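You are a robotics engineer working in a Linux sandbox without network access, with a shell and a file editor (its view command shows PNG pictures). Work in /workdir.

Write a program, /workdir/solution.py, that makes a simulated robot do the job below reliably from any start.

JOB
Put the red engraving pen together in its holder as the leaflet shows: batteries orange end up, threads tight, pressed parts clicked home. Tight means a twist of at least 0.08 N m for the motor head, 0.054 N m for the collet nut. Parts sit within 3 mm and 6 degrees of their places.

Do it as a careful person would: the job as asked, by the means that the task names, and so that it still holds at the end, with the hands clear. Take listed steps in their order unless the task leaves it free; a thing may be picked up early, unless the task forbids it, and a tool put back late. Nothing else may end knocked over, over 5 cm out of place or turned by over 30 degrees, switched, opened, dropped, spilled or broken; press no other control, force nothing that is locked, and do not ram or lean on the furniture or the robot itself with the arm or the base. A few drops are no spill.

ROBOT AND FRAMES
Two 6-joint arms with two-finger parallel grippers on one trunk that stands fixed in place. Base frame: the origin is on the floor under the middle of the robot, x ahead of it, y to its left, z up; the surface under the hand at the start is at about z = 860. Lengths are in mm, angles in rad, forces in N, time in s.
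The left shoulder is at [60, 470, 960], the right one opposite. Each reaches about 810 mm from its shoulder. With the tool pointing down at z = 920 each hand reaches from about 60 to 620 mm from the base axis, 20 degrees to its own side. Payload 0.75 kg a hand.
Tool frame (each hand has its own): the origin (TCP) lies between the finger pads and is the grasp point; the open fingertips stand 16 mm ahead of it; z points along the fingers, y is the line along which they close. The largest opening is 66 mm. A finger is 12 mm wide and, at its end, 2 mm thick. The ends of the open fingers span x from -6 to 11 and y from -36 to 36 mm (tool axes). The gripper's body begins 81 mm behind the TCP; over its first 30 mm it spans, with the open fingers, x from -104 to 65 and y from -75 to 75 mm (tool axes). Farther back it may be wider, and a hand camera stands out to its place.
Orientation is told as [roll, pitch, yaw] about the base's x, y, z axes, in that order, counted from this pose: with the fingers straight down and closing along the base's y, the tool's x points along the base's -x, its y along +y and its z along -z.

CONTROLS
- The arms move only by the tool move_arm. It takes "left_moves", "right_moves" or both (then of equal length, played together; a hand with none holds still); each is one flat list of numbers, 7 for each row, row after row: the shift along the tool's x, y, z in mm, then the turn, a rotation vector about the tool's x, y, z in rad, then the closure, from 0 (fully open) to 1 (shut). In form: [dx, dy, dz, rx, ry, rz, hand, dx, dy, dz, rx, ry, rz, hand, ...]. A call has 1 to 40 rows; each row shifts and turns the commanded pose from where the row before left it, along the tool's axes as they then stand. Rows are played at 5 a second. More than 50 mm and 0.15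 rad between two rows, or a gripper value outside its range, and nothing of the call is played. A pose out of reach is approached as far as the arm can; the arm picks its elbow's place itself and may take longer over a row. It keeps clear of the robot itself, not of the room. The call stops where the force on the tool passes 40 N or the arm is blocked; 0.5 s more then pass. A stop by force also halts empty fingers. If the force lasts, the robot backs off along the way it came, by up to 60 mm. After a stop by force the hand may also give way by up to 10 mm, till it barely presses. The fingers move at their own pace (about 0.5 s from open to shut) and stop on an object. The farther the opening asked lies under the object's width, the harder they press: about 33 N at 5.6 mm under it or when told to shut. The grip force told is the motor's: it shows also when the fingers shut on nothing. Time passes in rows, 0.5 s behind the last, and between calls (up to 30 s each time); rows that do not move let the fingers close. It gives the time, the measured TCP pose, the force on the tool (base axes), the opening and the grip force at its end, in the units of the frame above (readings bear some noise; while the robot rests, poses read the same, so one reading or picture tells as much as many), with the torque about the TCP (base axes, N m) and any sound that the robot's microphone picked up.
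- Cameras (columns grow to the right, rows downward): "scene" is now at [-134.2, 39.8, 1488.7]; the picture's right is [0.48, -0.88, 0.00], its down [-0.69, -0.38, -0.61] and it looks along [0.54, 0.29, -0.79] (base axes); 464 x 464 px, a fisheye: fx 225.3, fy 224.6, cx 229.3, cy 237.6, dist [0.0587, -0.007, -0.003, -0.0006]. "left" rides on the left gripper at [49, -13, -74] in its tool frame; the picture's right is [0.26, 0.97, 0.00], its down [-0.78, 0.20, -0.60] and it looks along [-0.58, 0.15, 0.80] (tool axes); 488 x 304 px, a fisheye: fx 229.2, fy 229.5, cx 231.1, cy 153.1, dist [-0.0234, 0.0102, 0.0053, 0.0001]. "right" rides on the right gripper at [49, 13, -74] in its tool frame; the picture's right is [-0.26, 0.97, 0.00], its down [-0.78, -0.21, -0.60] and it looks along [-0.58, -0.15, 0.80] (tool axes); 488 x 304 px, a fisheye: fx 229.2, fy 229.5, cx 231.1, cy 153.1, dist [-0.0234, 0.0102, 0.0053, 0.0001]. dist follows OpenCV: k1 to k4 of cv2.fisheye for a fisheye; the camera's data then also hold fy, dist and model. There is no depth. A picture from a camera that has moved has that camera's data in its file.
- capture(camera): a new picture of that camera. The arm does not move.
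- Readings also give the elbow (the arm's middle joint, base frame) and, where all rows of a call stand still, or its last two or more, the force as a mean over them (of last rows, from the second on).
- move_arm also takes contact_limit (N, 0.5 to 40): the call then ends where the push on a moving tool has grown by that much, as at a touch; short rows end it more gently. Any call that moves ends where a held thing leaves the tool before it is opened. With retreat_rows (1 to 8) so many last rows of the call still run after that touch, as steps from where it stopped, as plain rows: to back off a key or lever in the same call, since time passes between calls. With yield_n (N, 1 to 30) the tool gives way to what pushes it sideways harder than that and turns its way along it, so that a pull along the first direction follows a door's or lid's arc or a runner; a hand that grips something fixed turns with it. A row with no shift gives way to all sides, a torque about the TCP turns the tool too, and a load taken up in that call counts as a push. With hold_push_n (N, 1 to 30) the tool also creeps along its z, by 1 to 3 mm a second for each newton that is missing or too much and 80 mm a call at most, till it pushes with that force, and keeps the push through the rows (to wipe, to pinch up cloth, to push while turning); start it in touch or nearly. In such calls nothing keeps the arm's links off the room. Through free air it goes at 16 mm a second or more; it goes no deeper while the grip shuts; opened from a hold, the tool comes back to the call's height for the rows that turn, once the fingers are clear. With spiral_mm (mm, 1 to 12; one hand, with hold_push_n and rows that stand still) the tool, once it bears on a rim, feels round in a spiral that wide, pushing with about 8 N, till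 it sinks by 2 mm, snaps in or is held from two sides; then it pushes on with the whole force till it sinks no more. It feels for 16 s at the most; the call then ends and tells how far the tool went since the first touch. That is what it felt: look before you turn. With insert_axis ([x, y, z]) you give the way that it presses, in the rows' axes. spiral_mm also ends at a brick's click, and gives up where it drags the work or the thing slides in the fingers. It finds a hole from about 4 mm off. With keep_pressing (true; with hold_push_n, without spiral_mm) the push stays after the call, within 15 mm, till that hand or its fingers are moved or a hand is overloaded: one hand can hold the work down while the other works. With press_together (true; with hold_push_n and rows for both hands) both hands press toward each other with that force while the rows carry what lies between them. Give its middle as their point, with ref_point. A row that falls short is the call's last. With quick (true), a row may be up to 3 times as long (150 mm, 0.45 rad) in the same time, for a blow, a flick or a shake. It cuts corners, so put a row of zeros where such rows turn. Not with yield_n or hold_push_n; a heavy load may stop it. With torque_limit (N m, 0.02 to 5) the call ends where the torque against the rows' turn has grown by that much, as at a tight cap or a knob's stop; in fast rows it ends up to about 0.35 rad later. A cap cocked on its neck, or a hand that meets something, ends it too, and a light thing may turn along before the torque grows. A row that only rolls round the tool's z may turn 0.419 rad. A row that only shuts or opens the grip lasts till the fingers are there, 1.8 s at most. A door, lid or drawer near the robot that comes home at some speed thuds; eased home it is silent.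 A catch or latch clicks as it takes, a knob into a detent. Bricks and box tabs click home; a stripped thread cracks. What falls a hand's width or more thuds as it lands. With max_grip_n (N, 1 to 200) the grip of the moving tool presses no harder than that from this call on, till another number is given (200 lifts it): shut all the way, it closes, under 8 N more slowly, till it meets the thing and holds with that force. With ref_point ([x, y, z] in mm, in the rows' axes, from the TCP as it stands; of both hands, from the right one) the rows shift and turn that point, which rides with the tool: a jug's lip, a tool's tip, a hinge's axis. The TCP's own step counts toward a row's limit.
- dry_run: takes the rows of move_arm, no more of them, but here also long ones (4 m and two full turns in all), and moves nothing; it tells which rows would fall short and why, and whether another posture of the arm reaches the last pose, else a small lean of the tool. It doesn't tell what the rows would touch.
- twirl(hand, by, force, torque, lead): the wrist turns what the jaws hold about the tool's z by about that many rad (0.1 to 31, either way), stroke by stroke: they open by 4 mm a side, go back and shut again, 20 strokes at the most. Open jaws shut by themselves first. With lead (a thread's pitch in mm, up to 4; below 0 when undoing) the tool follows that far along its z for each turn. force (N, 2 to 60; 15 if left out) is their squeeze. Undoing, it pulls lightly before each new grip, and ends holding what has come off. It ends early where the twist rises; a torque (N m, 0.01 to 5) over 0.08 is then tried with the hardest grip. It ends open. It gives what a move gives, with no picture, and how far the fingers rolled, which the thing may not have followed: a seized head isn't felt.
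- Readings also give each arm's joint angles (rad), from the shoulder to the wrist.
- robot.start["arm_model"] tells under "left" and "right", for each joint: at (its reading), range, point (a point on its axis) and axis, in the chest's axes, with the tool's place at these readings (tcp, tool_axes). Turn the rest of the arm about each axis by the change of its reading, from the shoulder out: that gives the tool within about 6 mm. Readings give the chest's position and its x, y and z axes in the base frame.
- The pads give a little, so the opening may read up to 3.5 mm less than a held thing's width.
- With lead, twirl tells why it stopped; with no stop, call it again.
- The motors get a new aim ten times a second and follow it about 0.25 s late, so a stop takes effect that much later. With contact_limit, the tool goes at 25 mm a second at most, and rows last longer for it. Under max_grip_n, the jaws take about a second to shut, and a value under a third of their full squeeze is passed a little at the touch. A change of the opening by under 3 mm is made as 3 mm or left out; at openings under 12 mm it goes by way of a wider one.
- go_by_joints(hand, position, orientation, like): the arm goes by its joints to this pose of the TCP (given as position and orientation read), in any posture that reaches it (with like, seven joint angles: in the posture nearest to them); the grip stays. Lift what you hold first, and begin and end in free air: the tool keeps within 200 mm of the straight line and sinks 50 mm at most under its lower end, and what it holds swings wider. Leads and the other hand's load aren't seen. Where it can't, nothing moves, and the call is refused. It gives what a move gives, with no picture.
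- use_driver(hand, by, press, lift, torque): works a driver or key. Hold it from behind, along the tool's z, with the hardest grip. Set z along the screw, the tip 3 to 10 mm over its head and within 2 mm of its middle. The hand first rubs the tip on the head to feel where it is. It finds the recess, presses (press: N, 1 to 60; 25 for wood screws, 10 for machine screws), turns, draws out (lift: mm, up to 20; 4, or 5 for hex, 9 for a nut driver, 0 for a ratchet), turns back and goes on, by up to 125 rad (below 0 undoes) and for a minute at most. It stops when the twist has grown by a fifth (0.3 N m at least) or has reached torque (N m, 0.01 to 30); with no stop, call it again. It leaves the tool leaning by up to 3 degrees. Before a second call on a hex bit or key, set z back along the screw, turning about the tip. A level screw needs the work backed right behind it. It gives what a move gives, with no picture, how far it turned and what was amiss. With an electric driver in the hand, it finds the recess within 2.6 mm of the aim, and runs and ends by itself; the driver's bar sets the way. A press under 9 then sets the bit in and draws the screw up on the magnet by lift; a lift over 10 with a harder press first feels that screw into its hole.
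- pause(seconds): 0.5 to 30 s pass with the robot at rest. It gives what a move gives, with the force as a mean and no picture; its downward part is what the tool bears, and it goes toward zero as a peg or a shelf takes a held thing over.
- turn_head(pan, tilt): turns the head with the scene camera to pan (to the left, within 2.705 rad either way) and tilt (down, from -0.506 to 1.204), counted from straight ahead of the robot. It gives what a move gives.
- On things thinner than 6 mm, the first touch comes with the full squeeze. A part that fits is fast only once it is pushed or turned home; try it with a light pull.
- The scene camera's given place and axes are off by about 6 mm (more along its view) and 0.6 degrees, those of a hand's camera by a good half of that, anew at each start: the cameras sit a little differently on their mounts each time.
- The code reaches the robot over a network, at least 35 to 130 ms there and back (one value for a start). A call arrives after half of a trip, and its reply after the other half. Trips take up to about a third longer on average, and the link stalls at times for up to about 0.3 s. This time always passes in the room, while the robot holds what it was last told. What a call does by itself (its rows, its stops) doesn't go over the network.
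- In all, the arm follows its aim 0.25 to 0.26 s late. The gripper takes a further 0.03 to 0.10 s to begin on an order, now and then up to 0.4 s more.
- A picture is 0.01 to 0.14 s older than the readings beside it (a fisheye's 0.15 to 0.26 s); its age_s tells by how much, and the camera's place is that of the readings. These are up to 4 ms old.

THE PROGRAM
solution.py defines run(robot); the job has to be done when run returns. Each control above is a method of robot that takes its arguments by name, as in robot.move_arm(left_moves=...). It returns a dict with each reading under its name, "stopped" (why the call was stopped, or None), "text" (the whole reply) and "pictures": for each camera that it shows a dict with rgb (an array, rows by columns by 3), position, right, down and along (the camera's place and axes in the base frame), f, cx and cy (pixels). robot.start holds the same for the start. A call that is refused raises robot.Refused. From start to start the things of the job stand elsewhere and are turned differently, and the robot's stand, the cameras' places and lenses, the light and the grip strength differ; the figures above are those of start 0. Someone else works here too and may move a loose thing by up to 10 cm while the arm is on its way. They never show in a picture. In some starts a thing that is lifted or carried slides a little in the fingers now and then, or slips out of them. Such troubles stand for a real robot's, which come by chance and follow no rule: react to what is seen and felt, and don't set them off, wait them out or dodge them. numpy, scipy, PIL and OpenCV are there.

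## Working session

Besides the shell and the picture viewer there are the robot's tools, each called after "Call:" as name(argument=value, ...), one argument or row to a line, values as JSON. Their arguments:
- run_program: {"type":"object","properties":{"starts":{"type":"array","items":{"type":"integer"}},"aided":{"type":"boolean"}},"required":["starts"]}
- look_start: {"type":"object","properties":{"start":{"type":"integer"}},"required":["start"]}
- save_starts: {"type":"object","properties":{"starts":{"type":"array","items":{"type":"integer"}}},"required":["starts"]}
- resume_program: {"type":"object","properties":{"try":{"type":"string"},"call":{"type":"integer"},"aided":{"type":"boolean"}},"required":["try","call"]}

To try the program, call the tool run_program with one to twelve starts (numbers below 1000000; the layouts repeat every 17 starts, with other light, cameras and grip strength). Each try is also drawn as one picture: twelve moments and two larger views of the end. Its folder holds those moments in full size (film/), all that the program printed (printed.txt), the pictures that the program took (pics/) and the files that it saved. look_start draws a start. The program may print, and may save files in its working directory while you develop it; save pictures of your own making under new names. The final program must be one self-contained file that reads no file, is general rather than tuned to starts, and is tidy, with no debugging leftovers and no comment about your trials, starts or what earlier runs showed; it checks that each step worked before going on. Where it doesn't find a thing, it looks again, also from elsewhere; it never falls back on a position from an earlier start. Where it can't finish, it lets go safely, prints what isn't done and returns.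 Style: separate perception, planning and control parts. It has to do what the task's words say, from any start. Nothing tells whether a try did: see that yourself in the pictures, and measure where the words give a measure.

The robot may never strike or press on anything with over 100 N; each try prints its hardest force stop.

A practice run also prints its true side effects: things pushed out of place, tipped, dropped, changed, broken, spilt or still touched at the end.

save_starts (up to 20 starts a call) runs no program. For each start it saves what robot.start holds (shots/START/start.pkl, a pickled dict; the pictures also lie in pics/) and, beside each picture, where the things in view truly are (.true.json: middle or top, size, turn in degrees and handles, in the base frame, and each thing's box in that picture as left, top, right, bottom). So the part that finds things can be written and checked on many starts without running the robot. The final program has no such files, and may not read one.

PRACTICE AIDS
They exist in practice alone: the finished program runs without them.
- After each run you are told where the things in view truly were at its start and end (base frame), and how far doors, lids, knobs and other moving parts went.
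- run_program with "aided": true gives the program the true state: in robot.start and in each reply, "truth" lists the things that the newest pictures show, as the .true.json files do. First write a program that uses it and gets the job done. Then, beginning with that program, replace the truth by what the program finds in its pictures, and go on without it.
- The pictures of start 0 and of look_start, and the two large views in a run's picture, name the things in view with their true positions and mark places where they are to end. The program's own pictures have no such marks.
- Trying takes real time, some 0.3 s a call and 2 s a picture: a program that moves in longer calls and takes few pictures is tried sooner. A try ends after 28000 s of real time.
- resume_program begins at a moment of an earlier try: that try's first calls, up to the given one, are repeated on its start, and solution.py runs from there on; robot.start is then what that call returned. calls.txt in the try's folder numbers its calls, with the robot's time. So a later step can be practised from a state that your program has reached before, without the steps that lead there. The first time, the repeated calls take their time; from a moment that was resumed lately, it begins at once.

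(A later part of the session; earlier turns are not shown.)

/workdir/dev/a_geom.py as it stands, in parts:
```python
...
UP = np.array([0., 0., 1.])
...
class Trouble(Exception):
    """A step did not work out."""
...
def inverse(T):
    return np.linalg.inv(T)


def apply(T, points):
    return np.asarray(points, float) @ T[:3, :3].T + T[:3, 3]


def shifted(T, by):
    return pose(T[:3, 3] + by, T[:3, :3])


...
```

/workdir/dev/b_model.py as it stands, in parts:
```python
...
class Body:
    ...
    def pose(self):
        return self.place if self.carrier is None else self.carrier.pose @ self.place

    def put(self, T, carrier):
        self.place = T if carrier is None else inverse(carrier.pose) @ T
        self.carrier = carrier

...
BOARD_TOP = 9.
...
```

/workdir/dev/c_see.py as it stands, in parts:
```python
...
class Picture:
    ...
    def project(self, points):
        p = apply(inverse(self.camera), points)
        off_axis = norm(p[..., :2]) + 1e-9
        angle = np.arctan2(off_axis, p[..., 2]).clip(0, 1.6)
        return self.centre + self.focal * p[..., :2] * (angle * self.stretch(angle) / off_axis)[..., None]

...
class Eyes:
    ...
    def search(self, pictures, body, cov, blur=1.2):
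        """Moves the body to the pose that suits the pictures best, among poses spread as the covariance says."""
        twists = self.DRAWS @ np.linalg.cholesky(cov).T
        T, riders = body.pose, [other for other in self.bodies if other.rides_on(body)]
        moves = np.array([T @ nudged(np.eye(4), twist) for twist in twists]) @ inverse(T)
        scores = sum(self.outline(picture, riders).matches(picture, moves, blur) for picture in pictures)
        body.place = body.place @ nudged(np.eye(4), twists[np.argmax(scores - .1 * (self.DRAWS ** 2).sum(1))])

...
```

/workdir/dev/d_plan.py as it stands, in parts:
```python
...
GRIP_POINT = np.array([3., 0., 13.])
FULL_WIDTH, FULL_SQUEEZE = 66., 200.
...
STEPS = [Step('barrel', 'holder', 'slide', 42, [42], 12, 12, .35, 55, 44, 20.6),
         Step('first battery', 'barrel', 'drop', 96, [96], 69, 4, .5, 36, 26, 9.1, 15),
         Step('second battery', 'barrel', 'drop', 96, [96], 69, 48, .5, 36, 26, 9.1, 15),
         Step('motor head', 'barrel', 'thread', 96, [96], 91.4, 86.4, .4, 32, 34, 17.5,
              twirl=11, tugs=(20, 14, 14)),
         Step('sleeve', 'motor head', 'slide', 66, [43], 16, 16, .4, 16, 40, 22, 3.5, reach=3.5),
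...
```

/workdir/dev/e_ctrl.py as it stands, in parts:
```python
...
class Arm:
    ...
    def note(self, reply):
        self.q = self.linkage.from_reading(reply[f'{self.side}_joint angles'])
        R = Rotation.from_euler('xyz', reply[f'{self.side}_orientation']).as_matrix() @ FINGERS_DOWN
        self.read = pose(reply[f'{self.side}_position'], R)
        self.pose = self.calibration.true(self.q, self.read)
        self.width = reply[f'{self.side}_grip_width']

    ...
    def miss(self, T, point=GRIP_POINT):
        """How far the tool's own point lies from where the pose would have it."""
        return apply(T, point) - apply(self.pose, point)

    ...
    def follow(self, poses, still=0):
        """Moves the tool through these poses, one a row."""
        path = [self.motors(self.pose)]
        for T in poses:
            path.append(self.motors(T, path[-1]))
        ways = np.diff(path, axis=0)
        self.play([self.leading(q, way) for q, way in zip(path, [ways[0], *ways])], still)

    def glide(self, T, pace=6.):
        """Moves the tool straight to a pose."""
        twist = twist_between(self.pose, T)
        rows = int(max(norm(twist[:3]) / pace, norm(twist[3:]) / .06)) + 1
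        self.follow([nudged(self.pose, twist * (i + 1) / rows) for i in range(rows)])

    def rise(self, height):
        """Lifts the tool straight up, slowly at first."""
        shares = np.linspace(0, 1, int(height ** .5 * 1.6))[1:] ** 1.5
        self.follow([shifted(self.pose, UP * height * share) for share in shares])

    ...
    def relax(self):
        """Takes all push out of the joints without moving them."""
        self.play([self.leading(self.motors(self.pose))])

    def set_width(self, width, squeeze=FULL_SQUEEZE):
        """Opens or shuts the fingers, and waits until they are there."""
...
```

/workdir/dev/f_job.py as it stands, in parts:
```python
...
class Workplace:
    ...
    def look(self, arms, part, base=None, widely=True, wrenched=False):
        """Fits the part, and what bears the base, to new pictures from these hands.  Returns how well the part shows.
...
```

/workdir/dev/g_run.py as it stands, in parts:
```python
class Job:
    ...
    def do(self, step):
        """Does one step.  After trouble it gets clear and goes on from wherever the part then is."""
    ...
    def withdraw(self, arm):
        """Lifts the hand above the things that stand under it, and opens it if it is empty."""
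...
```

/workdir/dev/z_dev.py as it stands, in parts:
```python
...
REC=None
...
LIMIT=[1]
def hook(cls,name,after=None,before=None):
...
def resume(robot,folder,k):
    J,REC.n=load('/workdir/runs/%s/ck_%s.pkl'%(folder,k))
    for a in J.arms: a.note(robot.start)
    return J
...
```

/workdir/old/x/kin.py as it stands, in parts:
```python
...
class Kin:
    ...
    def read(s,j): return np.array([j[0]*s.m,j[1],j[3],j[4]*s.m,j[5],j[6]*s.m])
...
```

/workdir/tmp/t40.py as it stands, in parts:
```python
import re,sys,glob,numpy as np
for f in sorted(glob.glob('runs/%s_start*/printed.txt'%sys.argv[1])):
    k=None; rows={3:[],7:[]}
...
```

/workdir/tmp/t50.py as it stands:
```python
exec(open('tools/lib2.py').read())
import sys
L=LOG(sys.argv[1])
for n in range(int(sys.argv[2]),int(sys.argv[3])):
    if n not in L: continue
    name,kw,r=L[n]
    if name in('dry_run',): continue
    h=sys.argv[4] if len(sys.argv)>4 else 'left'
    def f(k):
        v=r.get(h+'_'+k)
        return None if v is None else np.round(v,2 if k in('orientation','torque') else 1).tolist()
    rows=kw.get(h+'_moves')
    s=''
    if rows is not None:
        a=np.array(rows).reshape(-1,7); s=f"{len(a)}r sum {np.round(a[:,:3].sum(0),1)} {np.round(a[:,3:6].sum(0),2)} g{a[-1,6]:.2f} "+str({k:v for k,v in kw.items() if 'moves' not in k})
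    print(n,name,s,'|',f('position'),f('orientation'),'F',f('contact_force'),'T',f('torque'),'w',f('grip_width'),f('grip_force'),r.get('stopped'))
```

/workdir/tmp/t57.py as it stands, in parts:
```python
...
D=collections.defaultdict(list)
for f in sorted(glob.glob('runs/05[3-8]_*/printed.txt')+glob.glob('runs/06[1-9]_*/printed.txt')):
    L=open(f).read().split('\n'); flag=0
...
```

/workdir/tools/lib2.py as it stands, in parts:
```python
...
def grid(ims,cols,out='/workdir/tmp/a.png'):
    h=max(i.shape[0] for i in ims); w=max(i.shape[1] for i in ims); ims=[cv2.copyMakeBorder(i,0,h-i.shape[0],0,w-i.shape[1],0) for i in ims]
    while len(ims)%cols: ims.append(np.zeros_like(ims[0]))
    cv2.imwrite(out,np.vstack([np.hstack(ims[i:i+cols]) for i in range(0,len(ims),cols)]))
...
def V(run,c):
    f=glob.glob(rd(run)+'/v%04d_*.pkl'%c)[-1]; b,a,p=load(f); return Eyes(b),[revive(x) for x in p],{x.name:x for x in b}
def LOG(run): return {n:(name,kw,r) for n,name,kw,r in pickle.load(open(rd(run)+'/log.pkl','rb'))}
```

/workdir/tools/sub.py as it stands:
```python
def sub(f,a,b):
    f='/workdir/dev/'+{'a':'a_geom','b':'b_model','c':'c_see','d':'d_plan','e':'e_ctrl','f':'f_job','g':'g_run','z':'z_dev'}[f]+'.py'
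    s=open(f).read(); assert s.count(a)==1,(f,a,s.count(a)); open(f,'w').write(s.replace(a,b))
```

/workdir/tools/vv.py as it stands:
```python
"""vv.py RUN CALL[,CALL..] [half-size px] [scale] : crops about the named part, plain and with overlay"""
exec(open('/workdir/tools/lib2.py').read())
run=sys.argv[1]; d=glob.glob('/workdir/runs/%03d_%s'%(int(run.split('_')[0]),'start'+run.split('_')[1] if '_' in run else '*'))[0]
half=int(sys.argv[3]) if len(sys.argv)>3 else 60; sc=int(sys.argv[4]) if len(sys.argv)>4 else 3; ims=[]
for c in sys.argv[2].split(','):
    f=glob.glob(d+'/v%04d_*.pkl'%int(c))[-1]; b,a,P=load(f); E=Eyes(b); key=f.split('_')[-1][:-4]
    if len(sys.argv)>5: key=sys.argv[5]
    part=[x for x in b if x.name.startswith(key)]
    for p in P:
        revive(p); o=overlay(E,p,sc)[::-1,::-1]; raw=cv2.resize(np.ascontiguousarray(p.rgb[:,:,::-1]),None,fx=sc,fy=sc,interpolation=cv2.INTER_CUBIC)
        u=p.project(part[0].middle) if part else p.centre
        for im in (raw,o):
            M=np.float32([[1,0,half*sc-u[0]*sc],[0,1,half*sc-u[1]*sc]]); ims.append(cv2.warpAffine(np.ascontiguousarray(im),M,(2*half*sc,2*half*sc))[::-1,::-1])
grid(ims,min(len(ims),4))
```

```bash
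cd /workdir; python tmp/t50.py 65_150 556 583; python tools/vv.py 65_150 562,567 2>&1 | tail -3
```

```text
556 go_by_joints  | [373.0, -5.4, 1087.2] [0.14, -0.6, -0.88] F [-1.4, 3.3, -0.9] T [0.08, 0.17, 0.06] w 65.4 0.1 None
557 go_by_joints  | [333.0, -52.6, 1116.5] [0.11, -0.8, -0.8] F [-3.4, 8.7, -2.8] T [0.15, 0.14, 0.11] w 65.4 0.0 None
558 go_by_joints  | [335.3, -56.0, 963.8] [0.1, -0.82, -0.82] F [-0.3, -1.1, 2.3] T [0.07, 0.05, 0.11] w 65.4 0.0 None
559 move_arm 1r sum [0. 0. 0.] [0. 0. 0.] g0.70 {'max_grip_n': 200.0} | [334.5, -55.9, 962.8] [0.1, -0.81, -0.82] F [-1.7, 1.8, 0.4] T [-0.09, -0.05, -0.1] w 20.3 0.0 None
560 move_arm 7r sum [25.1 -2.1 21.8] [-0.  0.  0.] g0.70 {} | [333.5, -55.0, 929.9] [0.11, -0.8, -0.83] F [-0.2, 0.4, 2.3] T [-0.02, -0.01, 0.06] w 20.3 0.0 None
561 pause  | [333.8, -55.0, 929.3] [0.11, -0.8, -0.83] F [-0.4, 1.4, 2.6] T [-0.01, 0.01, 0.02] w 20.3 0.1 None
562 capture  | None None F None T None w None None None
563 move_arm 4r sum [11.2  1.3 12.3] [ 0.  0. -0.] g0.70 {} | [335.6, -54.2, 914.2] [0.1, -0.8, -0.82] F [0.6, -1.4, 3.0] T [0.12, 0.05, 0.11] w 20.3 0.2 None
564 move_arm 2r sum [ 2.1 -0.3  2.2] [0. 0. 0.] g0.70 {} | [335.5, -53.6, 910.1] [0.1, -0.8, -0.82] F [-0.3, 0.0, 2.1] T [0.09, 0.05, 0.14] w 20.3 0.1 None
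565 move_arm 1r sum [0. 0. 0.] [0. 0. 0.] g1.00 {'max_grip_n': 200.0} | [335.5, -53.4, 909.7] [0.11, -0.79, -0.83] F [-2.2, 4.7, 4.2] T [-0.01, -0.01, -0.06] w 1.3 30.9 None
566 pause  | [335.6, -53.4, 909.7] [0.11, -0.79, -0.83] F [-1.2, 4.6, 3.6] T [-0.06, -0.02, -0.1] w 1.1 30.0 None
567 capture  | None None F None T None w None None None
568 move_arm 11r sum [-52.6   4.2 -47.1] [-0. -0. -0.] g1.00 {} | [331.0, -49.3, 917.8] [0.14, -0.72, -0.85] F [4.9, -12.7, -20.6] T [-0.07, 0.04, -0.12] w 1.0 29.9 None
569 go_by_joints  | [334.0, -41.3, 915.3] [0.15, -0.67, -0.87] F [0.0, -5.4, -11.6] T [-0.16, -0.11, -0.07] w 1.0 29.7 None
570 go_by_joints  | [349.1, -28.3, 916.0] [0.16, -0.62, -0.86] F [4.8, -15.1, -20.6] T [-0.16, 0.02, -0.16] w 1.1 30.0 None
571 go_by_joints  | [364.8, -13.7, 913.7] [0.15, -0.56, -0.89] F [1.3, 1.6, -4.0] T [0.12, 0.09, 0.08] w 1.0 29.8 stopped (left hand): the force on the tool passed its limit at 40 N (the readings are from after the stop); the commanded pose is now the measured one
572 move_arm 10r sum [-31.6   6.8 -44.4] [-0. -0. -0.] g1.00 {} | [357.1, -14.7, 926.9] [0.16, -0.5, -0.89] F [4.0, -5.0, -18.0] T [-0.21, 0.12, -0.03] w 1.3 29.8 None
573 go_by_joints  | [362.2, -9.1, 924.6] [0.13, -0.47, -0.92] F [10.4, -21.6, -18.1] T [-0.07, 0.02, -0.03] w 1.1 30.3 None
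574 go_by_joints  | [372.1, 0.7, 919.1] [0.12, -0.44, -0.92] F [0.5, 2.6, -5.3] T [-0.15, -0.1, -0.02] w 1.1 30.3 stopped (left hand): the force on the tool passed its limit at 40 N (the readings are from after the stop); the commanded pose is now the measured one
575 move_arm 9r sum [-22.5   4.6 -41.6] [-0. -0. -0.] g1.00 {} | [367.5, 3.0, 928.9] [0.13, -0.4, -0.93] F [3.4, -3.4, -16.2] T [-0.08, -0.07, -0.04] w 1.1 29.9 None
576 go_by_joints  | [369.5, 2.3, 929.1] [0.11, -0.4, -0.95] F [14.4, -28.1, -14.4] T [0.26, 0.09, 0.02] w 1.1 29.9 None
577 go_by_joints  | [378.0, 8.5, 925.4] [0.1, -0.39, -0.94] F [0.6, 2.1, -6.2] T [-0.09, -0.05, 0.02] w 1.1 29.6 stopped (left hand): the force on the tool passed its limit at 40 N (the readings are from after the stop); the commanded pose is now the measured one
578 move_arm 20r sum [ -66.2   15.5 -144. ] [-0.  0. -0.] g1.00 {} | [374.0, 3.1, 1074.6] [0.09, -0.37, -0.9] F [-6.9, 14.3, -18.0] T [-0.22, 0.09, 0.02] w 5.0 28.9 None
579 go_by_joints  | [378.8, -5.3, 1036.0] [0.08, -0.39, -0.94] F [16.2, -29.5, -3.4] T [0.01, 0.25, -0.01] w 1.9 29.9 None
580 go_by_joints  | [382.1, 0.1, 1012.4] [0.07, -0.37, -0.94] F [-5.5, 11.0, -11.4] T [-0.13, 0.14, -0.06] w 1.4 29.8 stopped (left hand): the force on the tool passed its limit at 40 N (the readings are from after the stop); the commanded pose is now the measured one
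581 go_by_joints  | [381.0, -2.9, 994.4] [0.06, -0.38, -0.96] F [15.5, -29.9, -8.7] T [0.1, 0.3, 0.03] w 1.4 29.9 None
582 go_by_joints  | [381.0, 0.4, 980.8] [0.05, -0.38, -0.95] F [-5.9, 8.8, -9.3] T [-0.13, -0.04, 0.01] w 0.3 28.5 stopped (left hand): the force on the tool passed its limit at 40 N (the readings are from after the stop); the commanded pose is now the measured one
```

```bash
cd /workdir; cat > tmp/t51.py <<'E'
exec(open('tools/lib2.py').read())
L=LOG('65_150')
np.set_printoptions(precision=3)
for n in (563,564,568):
    print(np.array(L[n][1]['left_moves']).reshape(-1,7)); print(L[n][2]['text'][:900])
E
python tmp/t51.py; grep -n "rise(" runs/065_start150/solution.py
```

```text
[[ 0.964  0.5    0.941  0.001  0.    -0.     0.697]
 [ 3.434  0.276  3.805  0.001  0.    -0.001  0.697]
 [ 3.402  0.261  3.797  0.001  0.    -0.001  0.697]
 [ 3.391  0.266  3.793  0.001  0.    -0.001  0.697]]
clock: 825.2
left_position: [335.6, -54.2, 914.2]
left_orientation: [0.098, -0.798, -0.82]
left_contact_force: [0.6, -1.4, 3.0]
left_torque: [0.12, 0.05, 0.11]
left_grip_width: 20.3
left_grip_force: 0.2
left_joint angles: [1.21, 0.508, 0.0, 1.548, -0.836, 0.506, 1.058]
left_elbow: [130.0, 284.9, 1192.9]
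right_position: [218.3, -303.8, 1080.8]
right_orientation: [0.011, -0.299, 0.803]
right_contact_force: [2.1, 2.2, 0.8]
right_torque: [0.0, -0.09, -0.04]
right_grip_width: 65.6
right_grip_force: 0.0
right_joint angles: [0.801, -0.625, 0.0, 2.084, 0.01, 1.386, -0.005]
right_elbow: [-29.0, -561.2, 1238.0]
left joints allow a turn about the tool's z of: [4.014, -1.92]
chest position: [-0.0, 0.0, 959.9]
chest axes: [[1.0, 0.0, 0.0], [0.0, 1.0, 0.0], [0.0, 0.0, 1.0]]
head pan, tilt: [-0.058, 0.792]
[[ 1.028 -0.129  1.088  0.     0.     0.     0.697]
 [ 1.028 -0.129  1.088  0.     0.     0.     0.697]]
clock: 826.2
left_position: [335.5, -53.6, 910.1]
left_orientation: [0.099, -0.796, -0.821]
left_contact_force: [-0.3, 0.0, 2.1]
left_torque: [0.09, 0.05, 0.14]
left_grip_width: 20.3
left_grip_force: 0.1
left_joint angles: [1.208, 0.515, 0.0, 1.552, -0.848, 0.503, 1.07]
left_elbow: [130.8, 283.0, 1192.0]
right_position: [218.2, -303.8, 1080.7]
right_orientation: [0.011, -0.299, 0.803]
right_contact_force: [0.7, 2.1, 0.8]
right_torque: [0.02, -0.11, -0.02]
right_grip_width: 65.6
right_grip_force: 0.0
right_joint angles: [0.801, -0.625, 0.0, 2.084, 0.01, 1.386, -0.005]
right_elbow: [-29.0, -561.2, 1238.0]
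left joints allow a turn about the tool's z of: [4.014, -1.92]
chest position: [-0.0, 0.0, 959.9]
chest axes: [[1.0, 0.0, 0.0], [0.0, 1.0, 0.0], [0.0, 0.0, 1.0]]
head pan, tilt: [-0.058, 0.792]
[[-15.97   -0.221 -12.527   0.005  -0.028  -0.009   1.   ]
 [ -1.155   0.138  -1.093  -0.     -0.     -0.      1.   ]
 [ -2.138   0.246  -2.004  -0.     -0.     -0.      1.   ]
 [ -2.769   0.32   -2.595  -0.     -0.     -0.      1.   ]
 [ -3.274   0.381  -3.071  -0.001  -0.     -0.      1.   ]
 [ -3.706   0.436  -3.481  -0.001  -0.     -0.      1.   ]
 [ -4.087   0.486  -3.845  -0.001  -0.     -0.      1.   ]
 [ -4.433   0.533  -4.175  -0.001  -0.     -0.      1.   ]
 [ -4.75    0.577  -4.479  -0.001  -0.     -0.      1.   ]
 [ -5.044   0.618  -4.761  -0.001  -0.     -0.      1.   ]
 [ -5.318   0.658  -5.025  -0.001  -0.     -0.001   1.   ]]
clock: 832.0
left_position: [331.0, -49.3, 917.8]
left_orientation: [0.143, -0.719, -0.848]
left_contact_force: [4.9, -12.7, -20.6]
left_torque: [-0.07, 0.04, -0.12]
left_grip_width: 1.0
left_grip_force: 29.9
left_joint angles: [1.215, 0.508, 0.0, 1.499, -0.691, 0.611, 0.89]
left_elbow: [129.0, 285.0, 1192.9]
right_position: [218.0, -304.0, 1080.6]
right_orientation: [0.01, -0.297, 0.803]
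right_contact_force: [1.5, 1.9, 0.1]
right_torque: [0.0, -0.06, 0.02]
right_grip_width: 65.6
right_grip_force: 0.0
right_joint angles: [0.801, -0.625, 0.0, 2.084, 0.01, 1.386, -0.005]
right_elbow: [-29.0, -561.2, 1238.0]
left joints allow a turn about the tool's z of: [3.84, -2.094]
chest position: [0.1, 0.0, 959.9]
chest axes: [[1.0, 0.0, -0.0001], [0.0, 1.0, 0.0], [0.0001, 0.0, 1.0]]
head pan, tilt: [-0.058, 0.792]
1535:    def rise(self, height):
1937:        arm.rise(50)
2028:            arm.rise(height)
```

View /workdir/tmp/a.png

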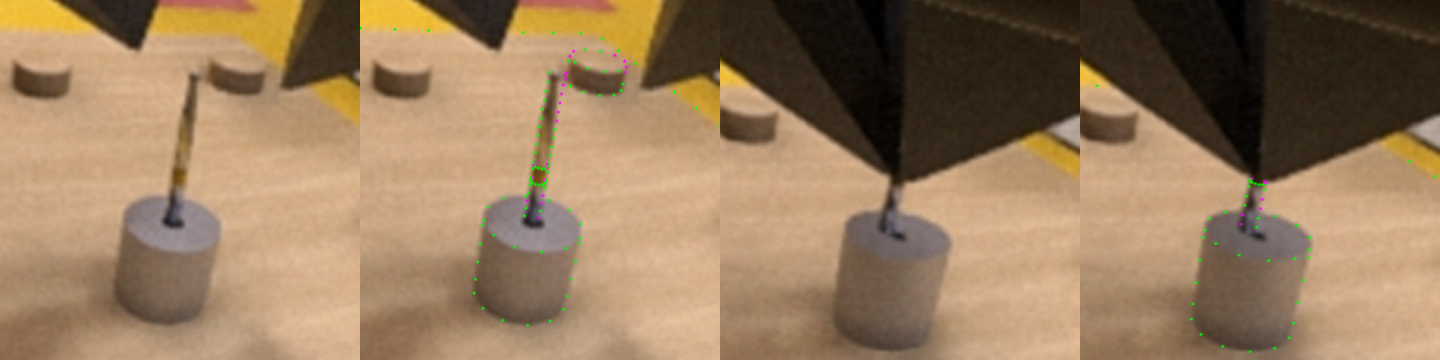

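```bash
cd /workdir
cat > tmp/t52.py <<'E'
exec(open('tools/lib2.py').read())
import re
np.set_printoptions(precision=1,suppress=True)
ims=[]
for d in sorted(sum([glob.glob('runs/%s_start*'%r) for r in sys.argv[1:]],[])):
    run=d[5:8]+'_'+d.split('start')[1]
    txt=open(d+'/printed.txt').read()
    if 'STEP 6' not in txt: continue
    sec=txt.split('STEP 6')[1].split('STEP 7')[0]
    m=re.search(r'(\d+)-(\d+) set_width width [\d.]+\n(\d+)-(\d+) look burr (.*)',sec)
    if not m: continue
    c=int(m.group(4)); L=LOG(run)
    try: eyes,pics,B=V(run,c)
    except Exception as e: print(run,e); continue
    p=pics[0]; h=p.arm.side; burr=B['burr']; board=[b for b in B.values() if 'board' in b.name][0]
    hole=apply(board.pose,np.array([-39.9,-91.7,BOARD_TOP+16]))
    loc=apply(inverse(p.base),hole+UP*11)
    r0,r1,r2,r3=L[c-3][2],L[c-2][2],L[c-1][2],L[c+1][2]
    F=lambda r:np.array(r[h+'_contact_force']); P=lambda r:np.array(r[h+'_position'])
    print(run,h[0],'hole in tool',loc-GRIP_POINT,'dF',(F(r2)-F(r0))@p.base[:3,:3],'rise',P(r3)-P(r2),'F',F(r3),m.group(5)[-10:])
    u=p.project(hole[None])[0] if not isinstance(p.project(hole[None]),tuple) else p.project(hole[None])[0][0]
    x,y=int(u[0]),int(u[1]); im=cv2.copyMakeBorder(p.rgb[:,:,::-1],40,40,40,40,0)[y+10:y+70,x+10:x+70][::-1,::-1]
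    im=cv2.resize(im,None,fx=2.5,fy=2.5,interpolation=cv2.INTER_CUBIC); cv2.putText(im,run,(2,145),0,.4,(0,0,255)); ims.append(im)
grid(ims,10)
E
OMP_NUM_THREADS=1 python tmp/t52.py 061 063 064 065
```

```text
061_112 l hole in tool [ 3.1 -0.4  2.4] dF [ 1.   1.3 -2.6] rise [-1.5 -2.3 48. ] F [ 1.4 -1.6 -4.9]  mv0.4/0.2
061_113 l hole in tool [ 3.5 -0.1  2.1] dF [ 2.5  1.7 -2.5] rise [-0.5  0.  50. ] F [ 0.2 -1.4 -5.1]  mv0.4/0.3
061_114 l hole in tool [ 4.1 -0.1  3.5] dF [ 0.6  2.3 -4.2] rise [-0.2 -0.5 49.4] F [ 0.5 -1.3 -4.3]  mv0.7/1.1
061_115 l hole in tool [ 2.6 -0.1  2.1] dF [-2.3  0.3 -0.4] rise [-0.4  1.  46.9] F [ 0.6 -1.9 -4.6]  mv0.4/0.6
061_116 l hole in tool [ 4.1 -0.   2.8] dF [-0.3  0.  -0.9] rise [ 0.7  0.6 50. ] F [ 0.1 -0.6 -3.4]  mv0.4/0.2
061_117 l hole in tool [ 3.5 -0.1  2.6] dF [ 2.3  1.1 -4.7] rise [ 0.3 -0.4 48.3] F [ 0.5 -1.8 -4.8]  mv0.1/0.1
061_118 l hole in tool [ 2.6 -0.1  2.3] dF [-0.3 -0.3 -1.1] rise [ 0.6  2.  50.4] F [ 0.3 -0.3 -4.4]  mv0.9/0.8
061_119 l hole in tool [2.3 0.2 2.8] dF [-2.5 -1.  -1.2] rise [-0.5 -0.7 48.8] F [ 0.9 -1.6 -4.3]  mv0.9/1.0
061_120 l hole in tool [ 3.8 -0.4  3.5] dF [ 0.6  0.2 -1.4] rise [-0.5 -1.1 49.8] F [ 0.1 -0.7 -4.7]  mv0.5/0.7
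061_121 l hole in tool [ 3.8 -0.4  4.2] dF [ 1.7  0.5 -1.8] rise [-0.8  0.5 49.5] F [ 0.2 -1.6 -4.6]  mv0.6/0.6
061_122 l hole in tool [ 4.1 -0.2  2.1] dF [-1.1 -0.5 -0.3] rise [-1.2 -1.1 47.9] F [ 0.6 -0.9 -5.3]  mv0.4/0.2
061_123 l hole in tool [ 3.1 -0.3  3. ] dF [-1.4  0.6 -1.9] rise [-0.3  0.3 49.7] F [ 0.7 -1.6 -4.2]  mv0.7/0.8
063_124 r hole in tool [ 3.9 -0.1  2.7] dF [-0.4 -2.8 -2.8] rise [ 0.8 -0.5 49.7] F [ 0.5  0.6 -4.3]  mv0.6/0.8
063_125 l hole in tool [ 1.6 -0.   2.4] dF [ 3.   2.6 -3.7] rise [ 0.6  0.1 47.6] F [ 1.7 -2.4 -5.2]  mv0.7/0.8
063_127 r hole in tool [ 3.5 -0.3  1.4] dF [-2.2  1.1  0.2] rise [ 0.2  1.3 48.7] F [ 1.4  0.  -4.2]  mv0.3/0.4
063_128 r hole in tool [ 3.8 -0.5  2.4] dF [-0.1 -0.4 -0.9] rise [ 0.4  0.7 51. ] F [ 1.   0.8 -5.1]  mv0.1/0.2
063_129 l hole in tool [4.4 0.2 3.2] dF [-0.2  1.6 -1.5] rise [-1.3 -2.5 47.9] F [ 0.4 -1.2 -4.7]  mv0.7/0.6
064_130 l hole in tool [ 2.6 -0.2  3.1] dF [ 0.2 -0.6 -0.6] rise [ 0.6  1.1 50.2] F [ 0.  -0.6 -4.7]  mv0.1/0.1
064_131 l hole in tool [ 4.2 -0.2  2.7] dF [ 2.5  1.9 -3. ] rise [ 0.1 -0.3 48.5] F [ 1.2 -1.5 -4.5]  mv0.3/0.2
064_132 l hole in tool [ 3.4 -0.3  2.9] dF [ 3.1  1.2 -3.2] rise [-1.2  0.  48.9] F [ 0.1 -1.6 -4.8]  mv0.5/0.7
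064_133 l hole in tool [2.8 0.1 2.6] dF [ 0.5  1.  -3.6] rise [ 0.3  0.4 50. ] F [ 0.7 -0.1 -4. ]  mv0.6/0.6
064_134 l hole in tool [ 2.2 -0.1  2.1] dF [-2.4 -1.  -1.4] rise [-0.2 -0.7 50.7] F [ 1.2 -2.1 -3.7]  mv0.6/0.6
064_135 l hole in tool [ 3.1 -0.3  2.1] dF [ 1.2  1.8 -0.7] rise [ 1.1  1.  48.5] F [ 0.8 -0.3 -5.1]  mv0.3/0.4
064_136 l hole in tool [ 3.7 -0.1  2.1] dF [ 2.1  1.2 -2. ] rise [ 0.3 -1.7 48.8] F [ 0.6 -1.1 -3.8]  mv0.5/0.3
064_137 l hole in tool [ 2.3 -0.3  2.5] dF [ 3.2  3.  -4.3] rise [-0.3 -0.6 50.2] F [ 0.5 -1.1 -4. ]  mv0.8/0.8
064_138 l hole in tool [ 2.6 -0.4  3. ] dF [ 3.5  1.  -3.2] rise [ 0.7  0.7 49.5] F [ 1.  -1.4 -3.6]  mv0.5/0.5
064_139 l hole in tool [ 3.6 -0.2  2.6] dF [-0.9 -0.2 -2. ] rise [-1.7 -0.8 47.5] F [ 1.  -1.1 -4.2]  mv0.6/0.6
064_140 l hole in tool [ 2.6 -0.3  2.7] dF [ 5.7  3.  -4.3] rise [ 0.  -0.2 48.9] F [ 0.6 -2.  -4.1]  mv0.6/0.7
064_141 r hole in tool [3.  1.4 4.2] dF [-0.3  1.9 -1.3] rise [ 0.3  0.  49.4] F [ 0.8  0.1 -5. ]  mv0.5/0.6
065_132 l hole in tool [ 2.7 -0.2  2.8] dF [ 5.   4.3 -2.5] rise [-1.4 -0.2 47.4] F [ 0.6 -2.1 -4.9]  mv0.4/0.4
065_142 l hole in tool [ 2.1 -0.1  2.7] dF [ 1.8  1.2 -3.4] rise [ 0.1  0.5 48. ] F [ 0.  -2.5 -5.1]  mv0.1/0.0
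065_143 l hole in tool [ 3.5 -0.5  3.7] dF [ 0.6  0.8 -1.4] rise [-0.9  0.6 48.4] F [ 0.1 -0.6 -4.4]  mv0.8/0.7
065_144 r hole in tool [ 4.4 -0.2  2.5] dF [-0.  -0.1 -0.3] rise [-0.7  1.6 48.4] F [ 0.5  0.5 -3.8]  mv0.3/0.3
065_145 r hole in tool [3.6 0.2 2.8] dF [-1.9 -1.1 -0.8] rise [-0.1 -0.4 51.1] F [ 0.8  0.6 -3.7]  mv0.7/0.3
065_146 l hole in tool [ 3.  -0.3  3.6] dF [ 1.8  1.9 -1.8] rise [-2.4 -1.2 47.6] F [ 0.6 -1.5 -4.1]  mv0.8/0.8
065_147 l hole in tool [ 3.2 -0.4  2.4] dF [ 0.6  0.6 -1.4] rise [ 1.5 -0.2 49.9] F [-0.2 -1.3 -4. ]  mv0.3/0.3
065_148 l hole in tool [ 3.7 -0.6  3.2] dF [-1.   1.5  0.5] rise [ 0.2  0.7 49.3] F [ 1.   0.2 -4.5]  mv0.8/1.0
065_149 l hole in tool [ 3.8 -0.1  1.6] dF [-2.5 -0.7 -0.7] rise [ 0.6 -0.4 48.9] F [ 0.3 -1.2 -4.8]  mv0.9/1.1
065_150 l hole in tool [ 3.3 -1.2  3.5] dF [ 1.5  3.  -3.6] rise [-4.6  4.1  8.1] F [  4.9 -12.7 -20.6]  mv2.1/2.5
065_151 l hole in tool [ 3.2 -0.2  3.6] dF [-0.4  0.3 -1.6] rise [ 0.2 -0.6 50.5] F [ 2.  -2.5 -4.7]  mv0.7/0.6
065_152 l hole in tool [ 2.2 -0.5  1.3] dF [ 1.4  1.2 -2.1] rise [ 0.4  1.4 49. ] F [ 0.6  0.5 -4.6]  mv1.1/1.1
```

View /workdir/tmp/a.png

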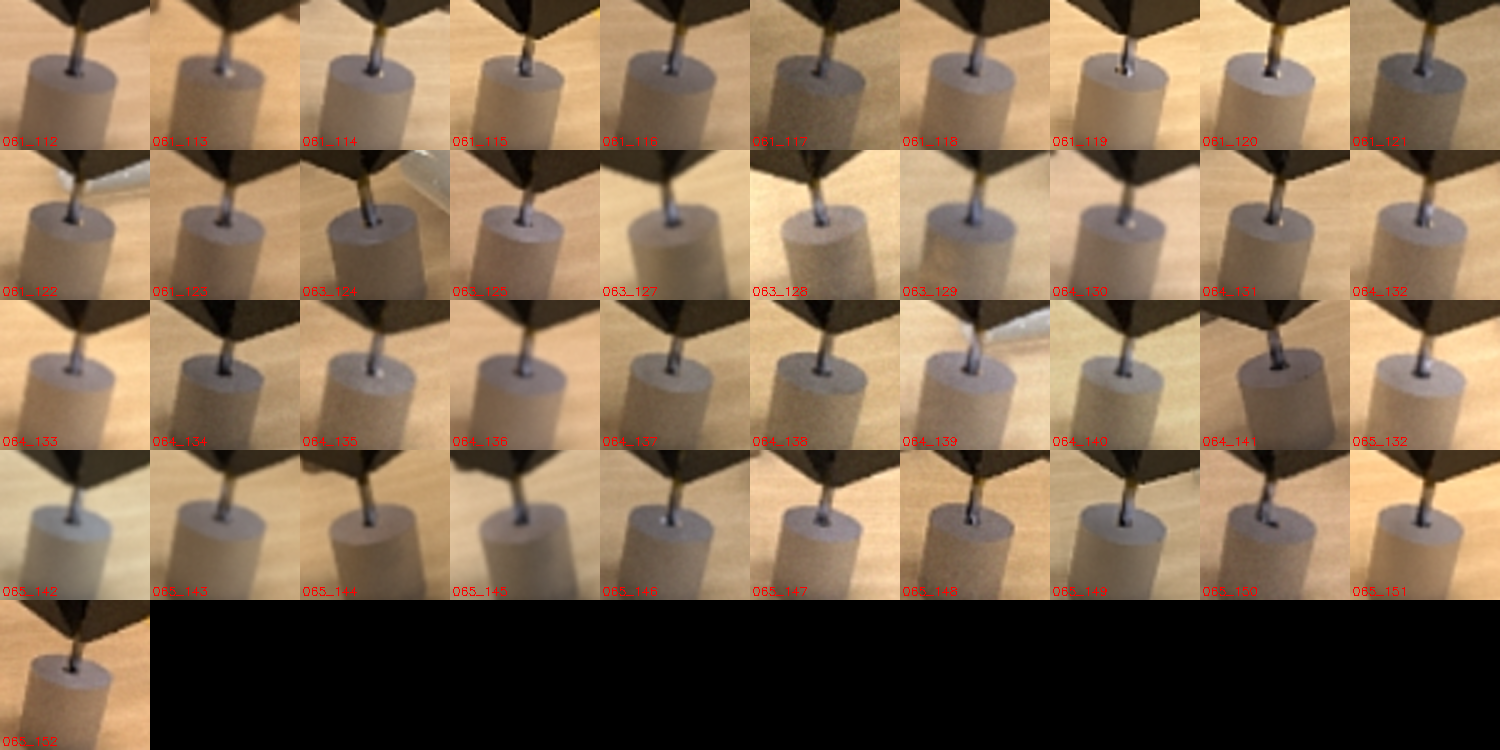

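```bash
cd /workdir; cat dev/f_job.py; cat mk; ls dev
```

```text
# ======================================================================================================
# The job
# ======================================================================================================

class Workplace:
    """What is known of the things on the table, and the moves and pictures that keep it up to date.

    `bodies` are the things whose places are known.  Of these, `missed` ones did not show where they should
    and may have been moved; `faint` ones were missed before, but were there all the same.
    """
    SEEN, LOCKED = .22, .33
    STRETCHES = [(x, y, 15) for x, y in ((0, 0), (0, -150), (0, 150), (-90, -80), (-90, 80), (110, -80), (110, 80))]

    def __init__(self, robot):
        self.rig = Rig(robot)
        self.arms = self.rig.arms
        self.board = Body('board', BOARD)
        self.holder = Body('holder', HOLDER, pose(HOLDER_AT), self.board)
        self.leaflet, self.backdrop = Body('leaflet', LEAFLET), Body('things behind the board', BACKDROP)
        self.things = {'holder': self.holder, **{name: Part(name) for name in Part.KINDS}}
        self.bodies = [self.board, self.holder]
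        self.missed, self.faint, self.guessed = set(), set(), set()
        for name in Part.KINDS:
            part = self.things[name]
            if part.nest:
                part.place, part.carrier = pose(part.nest), self.board
                self.bodies.append(part)
        self.eyes = Eyes(self.bodies, [self.leaflet])
        self.finder, self.planner = Finder(self.eyes, self.board), Planner(self.bodies, [self.leaflet, self.backdrop])

    def move(self, arm, goal):
        for q in self.planner.route(arm, goal):
            arm.swing_to(q)

    def park(self, arm):
        goal = self.planner.parking(arm)
        if np.abs(goal - arm.q).max() > .1:
            self.move(arm, goal)

    def travel(self, arm, goal, later=()):
        """Takes the arm to a posture.  The other arm makes way for that, and for the later postures."""
        if min(self.planner.gap_to_partner(arm, q, FULL_WIDTH) for q in (goal, *later)) < 20:
            self.park(arm.partner)
        try:
            route = self.planner.route(arm, goal)
        except Trouble:
            self.park(arm.partner)
            route = self.planner.route(arm, goal)
        for q in route:
            arm.swing_to(q)

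    def find_furniture(self, data):
        """Finds the board and the leaflet with the head's camera, which looks about until both show well."""
        searches = {self.board: lambda picture: find_board(picture, self.board, self.holder) / .3,
                    self.leaflet: lambda picture: find_leaflet(picture, self.leaflet) / .27}
        best = {body: (0., body.place) for body in searches}
        for gaze in (None, (0, .9), (-.5, .8), (.5, .8), (0, .6), (-.25, 1.1)):
            if gaze:
                self.rig.call('turn_head', pan=gaze[0], tilt=gaze[1])
                data = self.rig.call('capture', camera='scene')['pictures']['scene']
            picture = Picture(data, camera_pose(data), np.eye(4), spread(.01, .001))
            for body, search in searches.items():
                if best[body][0] < 1:
                    best[body] = max(best[body], (search(picture), body.place), key=lambda found: found[0])
                body.place = best[body][1]
            if min(score for score, _ in best.values()) >= 1:
                break
        if best[self.board][0] < .6:
            raise Trouble('the parts board is not to be seen')
        self.backdrop.place = pose(self.board.place[:3, 3])

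    def glance(self, arm, target, turn, tilt, distance, unlike=()):
        """Looks at the target from about there.  Returns a list with the picture if its place is known."""
        try:
            self.travel(arm, self.planner.viewpoint(arm, target, turn, tilt, distance, unlike=unlike))
        except Trouble:
            return []
        [picture] = self.rig.pictures([arm])
        if arm.mount is arm.given_mount:
            mount, found = locate_camera_on_hand(picture)
            if found < .7:
                return []
            arm.mount = picture.mount = mount
        prior, known = picture.base, np.trace(picture.doubt[:3, :3]) < 4 ** 2
        score, cov = self.eyes.aim_camera(picture)
        for widen in (.5, 1.5):
            if score < .5 and not known:
                score, cov = self.eyes.aim_camera(picture, widen)
        if score > self.LOCKED:
            arm.learn(cov)
        elif known:
            self.eyes.move_camera(picture, prior)
        else:
            return []
        self.finder.balance(picture)
        self.note_absences(picture)
        return [picture]

    def calibrate(self, arm):
        """Learns how the arm's readings are off from three views of the board."""
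        pictures = []
        for view in ((0, 15, 260), (-35, 35, 220), (35, 25, 220), (0, 35, 300), (-20, 5, 220), (20, 45, 190)):
            pictures += self.glance(arm, self.holder.point(20), *view)
            if len(pictures) == 3:
                return pictures
        raise Trouble(f'the {arm.side} hand\'s camera cannot make out the board')

    def survey(self):
        """Finds everything, and calibrates both arms on the way."""
        self.find_furniture(self.rig.robot.start['pictures']['scene'])
        pictures = []
        for arm in self.arms:
            self.park(arm.partner)
            pictures += self.calibrate(arm)
            for view in ((0, 5, 240), (-35, 30, 210)):
                pictures += self.glance(arm, apply(self.board.pose, (0, -160, 15)), *view)
            Eyes(self.bodies + [self.leaflet]).refine(pictures, self.leaflet, spread((8, 8, .01), (.01, .01, 2)))
        for part in self.things.values():
            if part not in self.bodies:
                with contextlib.suppress(Lost):
                    self.search(part, pictures)

    def close_views(self, target):
        """Two pictures of the target, from close by and from different sides."""
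        (near, far), pictures = sorted(self.arms, key=lambda arm: norm(target - arm.linkage.shoulder)), []
        for arm, turn in ((near, -40), (near, 40), (far, 0), (near, 0)):
            if len(pictures) < 2:
                pictures += self.glance(arm, target, turn, 15, 165, pictures)
        return pictures

    def overviews(self, part):
        """New pictures of one stretch of the table after the other, first where the part was last thought to be."""
        for target in sorted(apply(self.board.pose, self.STRETCHES), key=lambda target: norm(target - part.middle)):
            yield [picture for arm in self.arms for view in ((0, 5, 260), (-35 * arm.linkage.mirror, 25, 220))
                   for picture in self.glance(arm, target, *view)]

    def search(self, part, *taken):
        """Finds a part that may be anywhere on or about the board, and makes sure of it from close by.

        It may be moved meanwhile, so each set of pictures counts by itself; sets already `taken` come first.
        If nothing shows plainly, the best of the weak finds will do, but only once.
        """
        spots, plain = level_grid(self.board.point(0), 180, 280, 2.5), .35 * part.plainness
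        finds = [(plain if part in self.guessed else .1, None)]
        self.forget(part)
        for pictures in itertools.chain(taken, self.overviews(part)):
            self.bodies.append(part)
            if self.finder.find(pictures, part, spots) > .1:
                spots = spots[norm((spots - part.middle)[:, :2]) > 15]
                finds.append((self.inspect(part), part.place))
            self.forget(part)
            if finds[-1][0] > plain:
                break
        else:
            self.guessed.add(part)
        place = max(finds, key=lambda find: find[0])[1]
        if place is None:
            raise Lost(f'the {part.name} is not to be found')
        part.place = place
        self.bodies.append(part)

    def inspect(self, part):
        """Finds a part's pose from close by.  Returns how well it shows."""
        pictures = self.close_views(part.middle)
        merit = self.finder.find(pictures, part, level_grid(part.middle, 12, 12, 1.5))
        if part.clear and merit > .1:
            for arm in self.arms:
                lengthwise = wrap(2 * (heading(part.pose[:3, 2]) - heading(part.middle - arm.linkage.shoulder))) / 2
                pictures += self.glance(arm, part.middle, lengthwise / DEG, 20, 150, pictures)
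            self.finder.orient(pictures, part)
        return merit

    def forget(self, part):
        """Takes a part out of the scene, since its place is not known."""
        if part in self.bodies:
            self.bodies.remove(part)
        part.put(part.pose, None)
        part.shapes = part.whole
        self.missed.discard(part)

    def note_absences(self, picture):
        """Notes the loose things that the picture should show well, but doesn't."""
        for thing in self.bodies[1:] if self.eyes.score([picture]) > self.LOCKED else [self.holder]:
            if (thing.carrier in (None, self.board) and thing not in self.faint
                    and norm(thing.point(0) - picture.eye) < 300
                    and self.eyes.outline(picture, [thing]).trust.sum() > 15
                    and self.eyes.score([picture], [thing]) < .15 * thing.plainness):
                self.missed.add(thing)

    def take_stock(self):
        """Looks again for the things that were missed, and finds those that have been moved."""
        for thing in [body for body in self.bodies if body in self.missed]:
            pictures = self.close_views(thing.point(10))
            if self.eyes.score(pictures, [thing]) > self.SEEN * thing.plainness:
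                self.faint.add(thing)
            elif thing is self.holder:
                self.finder.find_holder(pictures, thing)
            else:
                with contextlib.suppress(Lost):
                    self.search(thing)
        self.missed.clear()

    def doubt(self, body):
        """The covariance of a body's pose between two looks, and the pose about which it holds."""
        if body is self.holder:
            return spread((.6, .6, .03), (.03, .03, .8)), body.place
        if body.carrier in self.arms:
            pinch, slide = inverse(body.place) @ pose(GRIP_POINT), .3 if body.clear else .7
            return spread_about(pinch, (slide, .3, slide), (.7, 4.3 * slide, .7)), body.place
        if body.carrier is self.holder:
            square = np.round(heading(body.place[:, 0]) / (np.pi / 2)) * np.pi / 2
            return spread_about(pose(UP * 15), (.15, .15, .1), (.8, .8, 2.5)), pose(UP * STEPS[0].seat, rot_z(square))
        if isinstance(body.carrier, Part):
            return spread((.2, .2, 2), (.5, .5, .1)), body.place
        return spread_about(pose(UP * body.length / 2, body.pose[:3, :3].T), (1, 1, .3), (.7, .7, 3)), body.place

    def look(self, arms, part, base=None, widely=True, wrenched=False):
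        """Fits the part, and what bears the base, to new pictures from these hands.  Returns how well the part shows.

        `widely` lets it search farther for a part that shows badly; `wrenched` tells that the holder may have turned.
        """
        pictures = self.rig.pictures(arms)
        loose = {picture: (picture.doubt, picture.base) for picture in pictures}
        for picture in pictures:
            self.eyes.aim_camera(picture)
        if part.carrier in self.arms and len(arms) > 1:
            self.eyes.follow_slide(pictures, part)
        bearers = [body for body in (self.holder, self.things['barrel']) if base and base.rides_on(body)]
        loose.update({body: self.doubt(body) for body in bearers + [part]})
        if wrenched:
            loose[self.holder] = spread((1.2, 1.2, .03), (.03, .03, 5)), self.holder.place
        for body in bearers + [part]:
            self.eyes.search(pictures, body, loose[body][0])
        covs = self.eyes.fit(pictures, loose)
        score = self.eyes.score(pictures, [part])
        if widely and score < .35:
            place = part.place
            self.eyes.refine(pictures, part, loose[part][0] * 16)
            if self.eyes.score(pictures, [part]) < score + .08:
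                part.place = place
        for picture in pictures if self.eyes.score(pictures) > self.SEEN else ():
            picture.arm.learn(covs[picture])
        for picture in pictures:
            self.note_absences(picture)
        return self.eyes.score(pictures, [part])


#!/bin/sh
# mk [experiment] : build solution.py ("mk dev" = final program + logging)
cd /workdir/dev
if [ -n "$1" ]; then cat a_geom.py b_model.py c_see.py d_plan.py e_ctrl.py f_job.py g_run.py z_dev.py $1.py > ../solution.py
else cat a_geom.py b_model.py c_see.py d_plan.py e_ctrl.py f_job.py g_run.py > ../solution.py; fi
python -m py_compile ../solution.py
a_geom.py
b_model.py
c_see.py
d_plan.py
dev.py
e_ctrl.py
f_job.py
g_run.py
x31.py
x32.py
x33.py
x34.py
x35.py
z_dev.py
```

```bash
cd /workdir; mkdir -p old/ctx13 && cp dev/*.py old/ctx13/; PYTHONPATH=tools python - <<'E'
from sub import sub
sub('e','''        """Lifts the tool straight up, slowly at first."""
        shares = np.linspace(0, 1, int(height ** .5 * 1.6))[1:] ** 1.5
        self.follow([shifted(self.pose, UP * height * share) for share in shares])
''','''        """Lifts the tool straight up, at first only a little to feel whether it is free.  Returns whether it was."""
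        start = self.pose
        self.glide(shifted(start, UP * 15), 3.2)
        if self.miss(start)[2] > -7.5:
            self.glide(start, 3.2)
            return False
        if height > 18:
            self.glide(shifted(start, UP * height), 8)
        return True
''')
sub('g','''        arm.rise(50)
''','''        self.lift(arm, 50)
''')
sub('g','''            arm.rise(height)
        if not load:
            arm.set_width(FULL_WIDTH)
''','''            self.lift(arm, height)
        if not load:
            arm.set_width(FULL_WIDTH)

    def lift(self, arm, height):
        """Lifts the hand.  A part that sticks and holds it down is let go where it is."""
        if not arm.rise(height):
            arm.relax()
            arm.set_width(min(arm.width + 18, FULL_WIDTH))
            for part in self.place.load(arm):
                part.put(part.pose, self.place.board)
            raise Trouble(f'the {arm.side} hand is held down')
''')
sub('g','''        tip = apply(arm.pose, GRIP_POINT)
        load = [body for body in self.place.bodies if body.carrier is arm]
''','''        tip, load = apply(arm.pose, GRIP_POINT), self.place.load(arm)
''')
sub('f','''    def move(self, arm, goal):
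''','''    def load(self, arm):
        return [body for body in self.bodies if body.carrier is arm]

    def move(self, arm, goal):
''')
sub('z','''    hook(Arm,'press',''','''    hook(Arm,'rise',lambda r,s,a,h:not r and 'STUCK')
    hook(Arm,'press',''')
E
cat > dev/x36.py <<'E'
def main(robot):
    J=resume(robot,'065_start150',6); LIMIT[0]=4
    b,_,pics=load('/workdir/runs/065_start150/v0567_burr.pkl'); old=pics[0].arm; arm=J.arms[0]
    arm.aim,arm.closure,arm.bias=old.aim,1,old.bias; arm.calibration=old.calibration; arm.note(robot.start); REC.n=567
    J.arms[1].aim=old.partner.aim
    part=J.place.things['burr']; part.put([x for x in b if x.name=='burr'][0].pose,arm)
    z=arm.pose[2,3]
    try: J.lift(arm,50)
    except Trouble as e: print(e)
    print([ (n,nm,d['left_position'],d['left_contact_force']) for n,nm,kw,d in REC.log])
    J.place.look([arm],part)
    J.withdraw(arm)
    J.do(STEPS[6])
E
./mk x36
```

```text
(no output)
```

Call:
resume_program(
  try="065_start150",
  call=567,
)

```text
start 150: the program ran to its end; ended at 1011 s after 135 calls; force stops 0; side effects: none; picture: runs/066_start150/film.png
truly, at the start (base frame, mm): battery barrel middle [433.0, 134.0, 917.0], turned -90.0 degrees; battery middle [433.0, 189.0, 891.0], turned -90.0 degrees; battery middle [378.0, 189.0, 891.0], turned -90.0 degrees; rubber grip sleeve middle [316.0, -91.0, 883.0], turned 90.0 degrees; motor head middle [430.0, -52.0, 902.0], turned -90.0 degrees; nose ring middle [325.0, 95.0, 873.0], turned -90.0 degrees; collet nut middle [321.0, 152.0, 877.0], turned -90.0 degrees; clear guard cap middle [302.0, -131.0, 879.0], turned -97.0 degrees; pen parts board middle [385.0, 40.0, 872.0], turned -90.0 degrees; assembly holder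 middle [405.0, 40.0, 890.0], turned -90.0 degrees; polishing cloth middle [385.0, 346.0, 861.0], its own corners [[286.0, 453.0, 861.0], [275.0, 259.0, 861.0], [472.0, 246.0, 862.0], [483.0, 440.0, 862.0]], 100% lying open; engraving pen leaflet middle [387.0, -384.0, 993.0], turned -90.0 degrees; heart stencil middle [580.0, -135.0, 860.0], turned -94.0 degrees; diamond stencil middle [585.0, 0.0, 860.0], turned -88.0 degrees; leaf stencil middle [580.0, 135.0, 860.0], turned -92.0 degrees; top left drawer unit drawer middle [503.0, 135.0, 744.0], slid to 0.0 (shut 0.0, open 475.0)
truly, at the end (base frame, mm): battery barrel middle [396.0, 38.0, 929.0], turned -94.0 degrees; rubber grip sleeve middle [397.0, 38.0, 997.0], turned 81.0 degrees; motor head middle [396.0, 38.0, 1000.0], turned -57.0 degrees; nose ring middle [396.0, 38.0, 1016.0], turned -87.0 degrees; yellow-banded burr middle [334.0, -50.0, 893.0], turned -90.0 degrees; collet nut middle [317.0, 153.0, 877.0], turned -92.0 degrees; clear guard cap middle [284.0, -129.0, 878.0], turned 174.0 degrees; assembly holder middle [396.0, 38.0, 890.0], turned -92.0 degrees; pen parts board middle [376.0, 39.0, 872.0], turned -92.0 degrees; heart stencil middle [580.0, -135.0, 860.0], turned -94.0 degrees; diamond stencil middle [585.0, 0.0, 860.0], turned -88.0 degrees; polishing cloth middle [385.0, 346.0, 861.0], its own corners [[286.0, 453.0, 861.0], [275.0, 259.0, 861.0], [472.0, 246.0, 862.0], [483.0, 440.0, 862.0]], 100% lying open; leaf stencil middle [580.0, 135.0, 860.0], turned -92.0 degrees; top left drawer unit drawer middle [503.0, 135.0, 744.0], slid to 0.0 (shut 0.0, open 475.0); engraving pen leaflet middle [387.0, -384.0, 993.0], turned -90.0 degrees; star stencil middle [585.0, -270.0, 860.0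], turned -87.0 degrees
truly, parts that move: top left drawer unit drawer slides from 0 (shut) to 475 (open) mm: 0 at the start, 0 to 0 on the way, 0 at the end; second left drawer unit drawer slides from 0 (shut) to 475 (open) mm: 0 at the start, 0 to 0 on the way, 0 at the end
```

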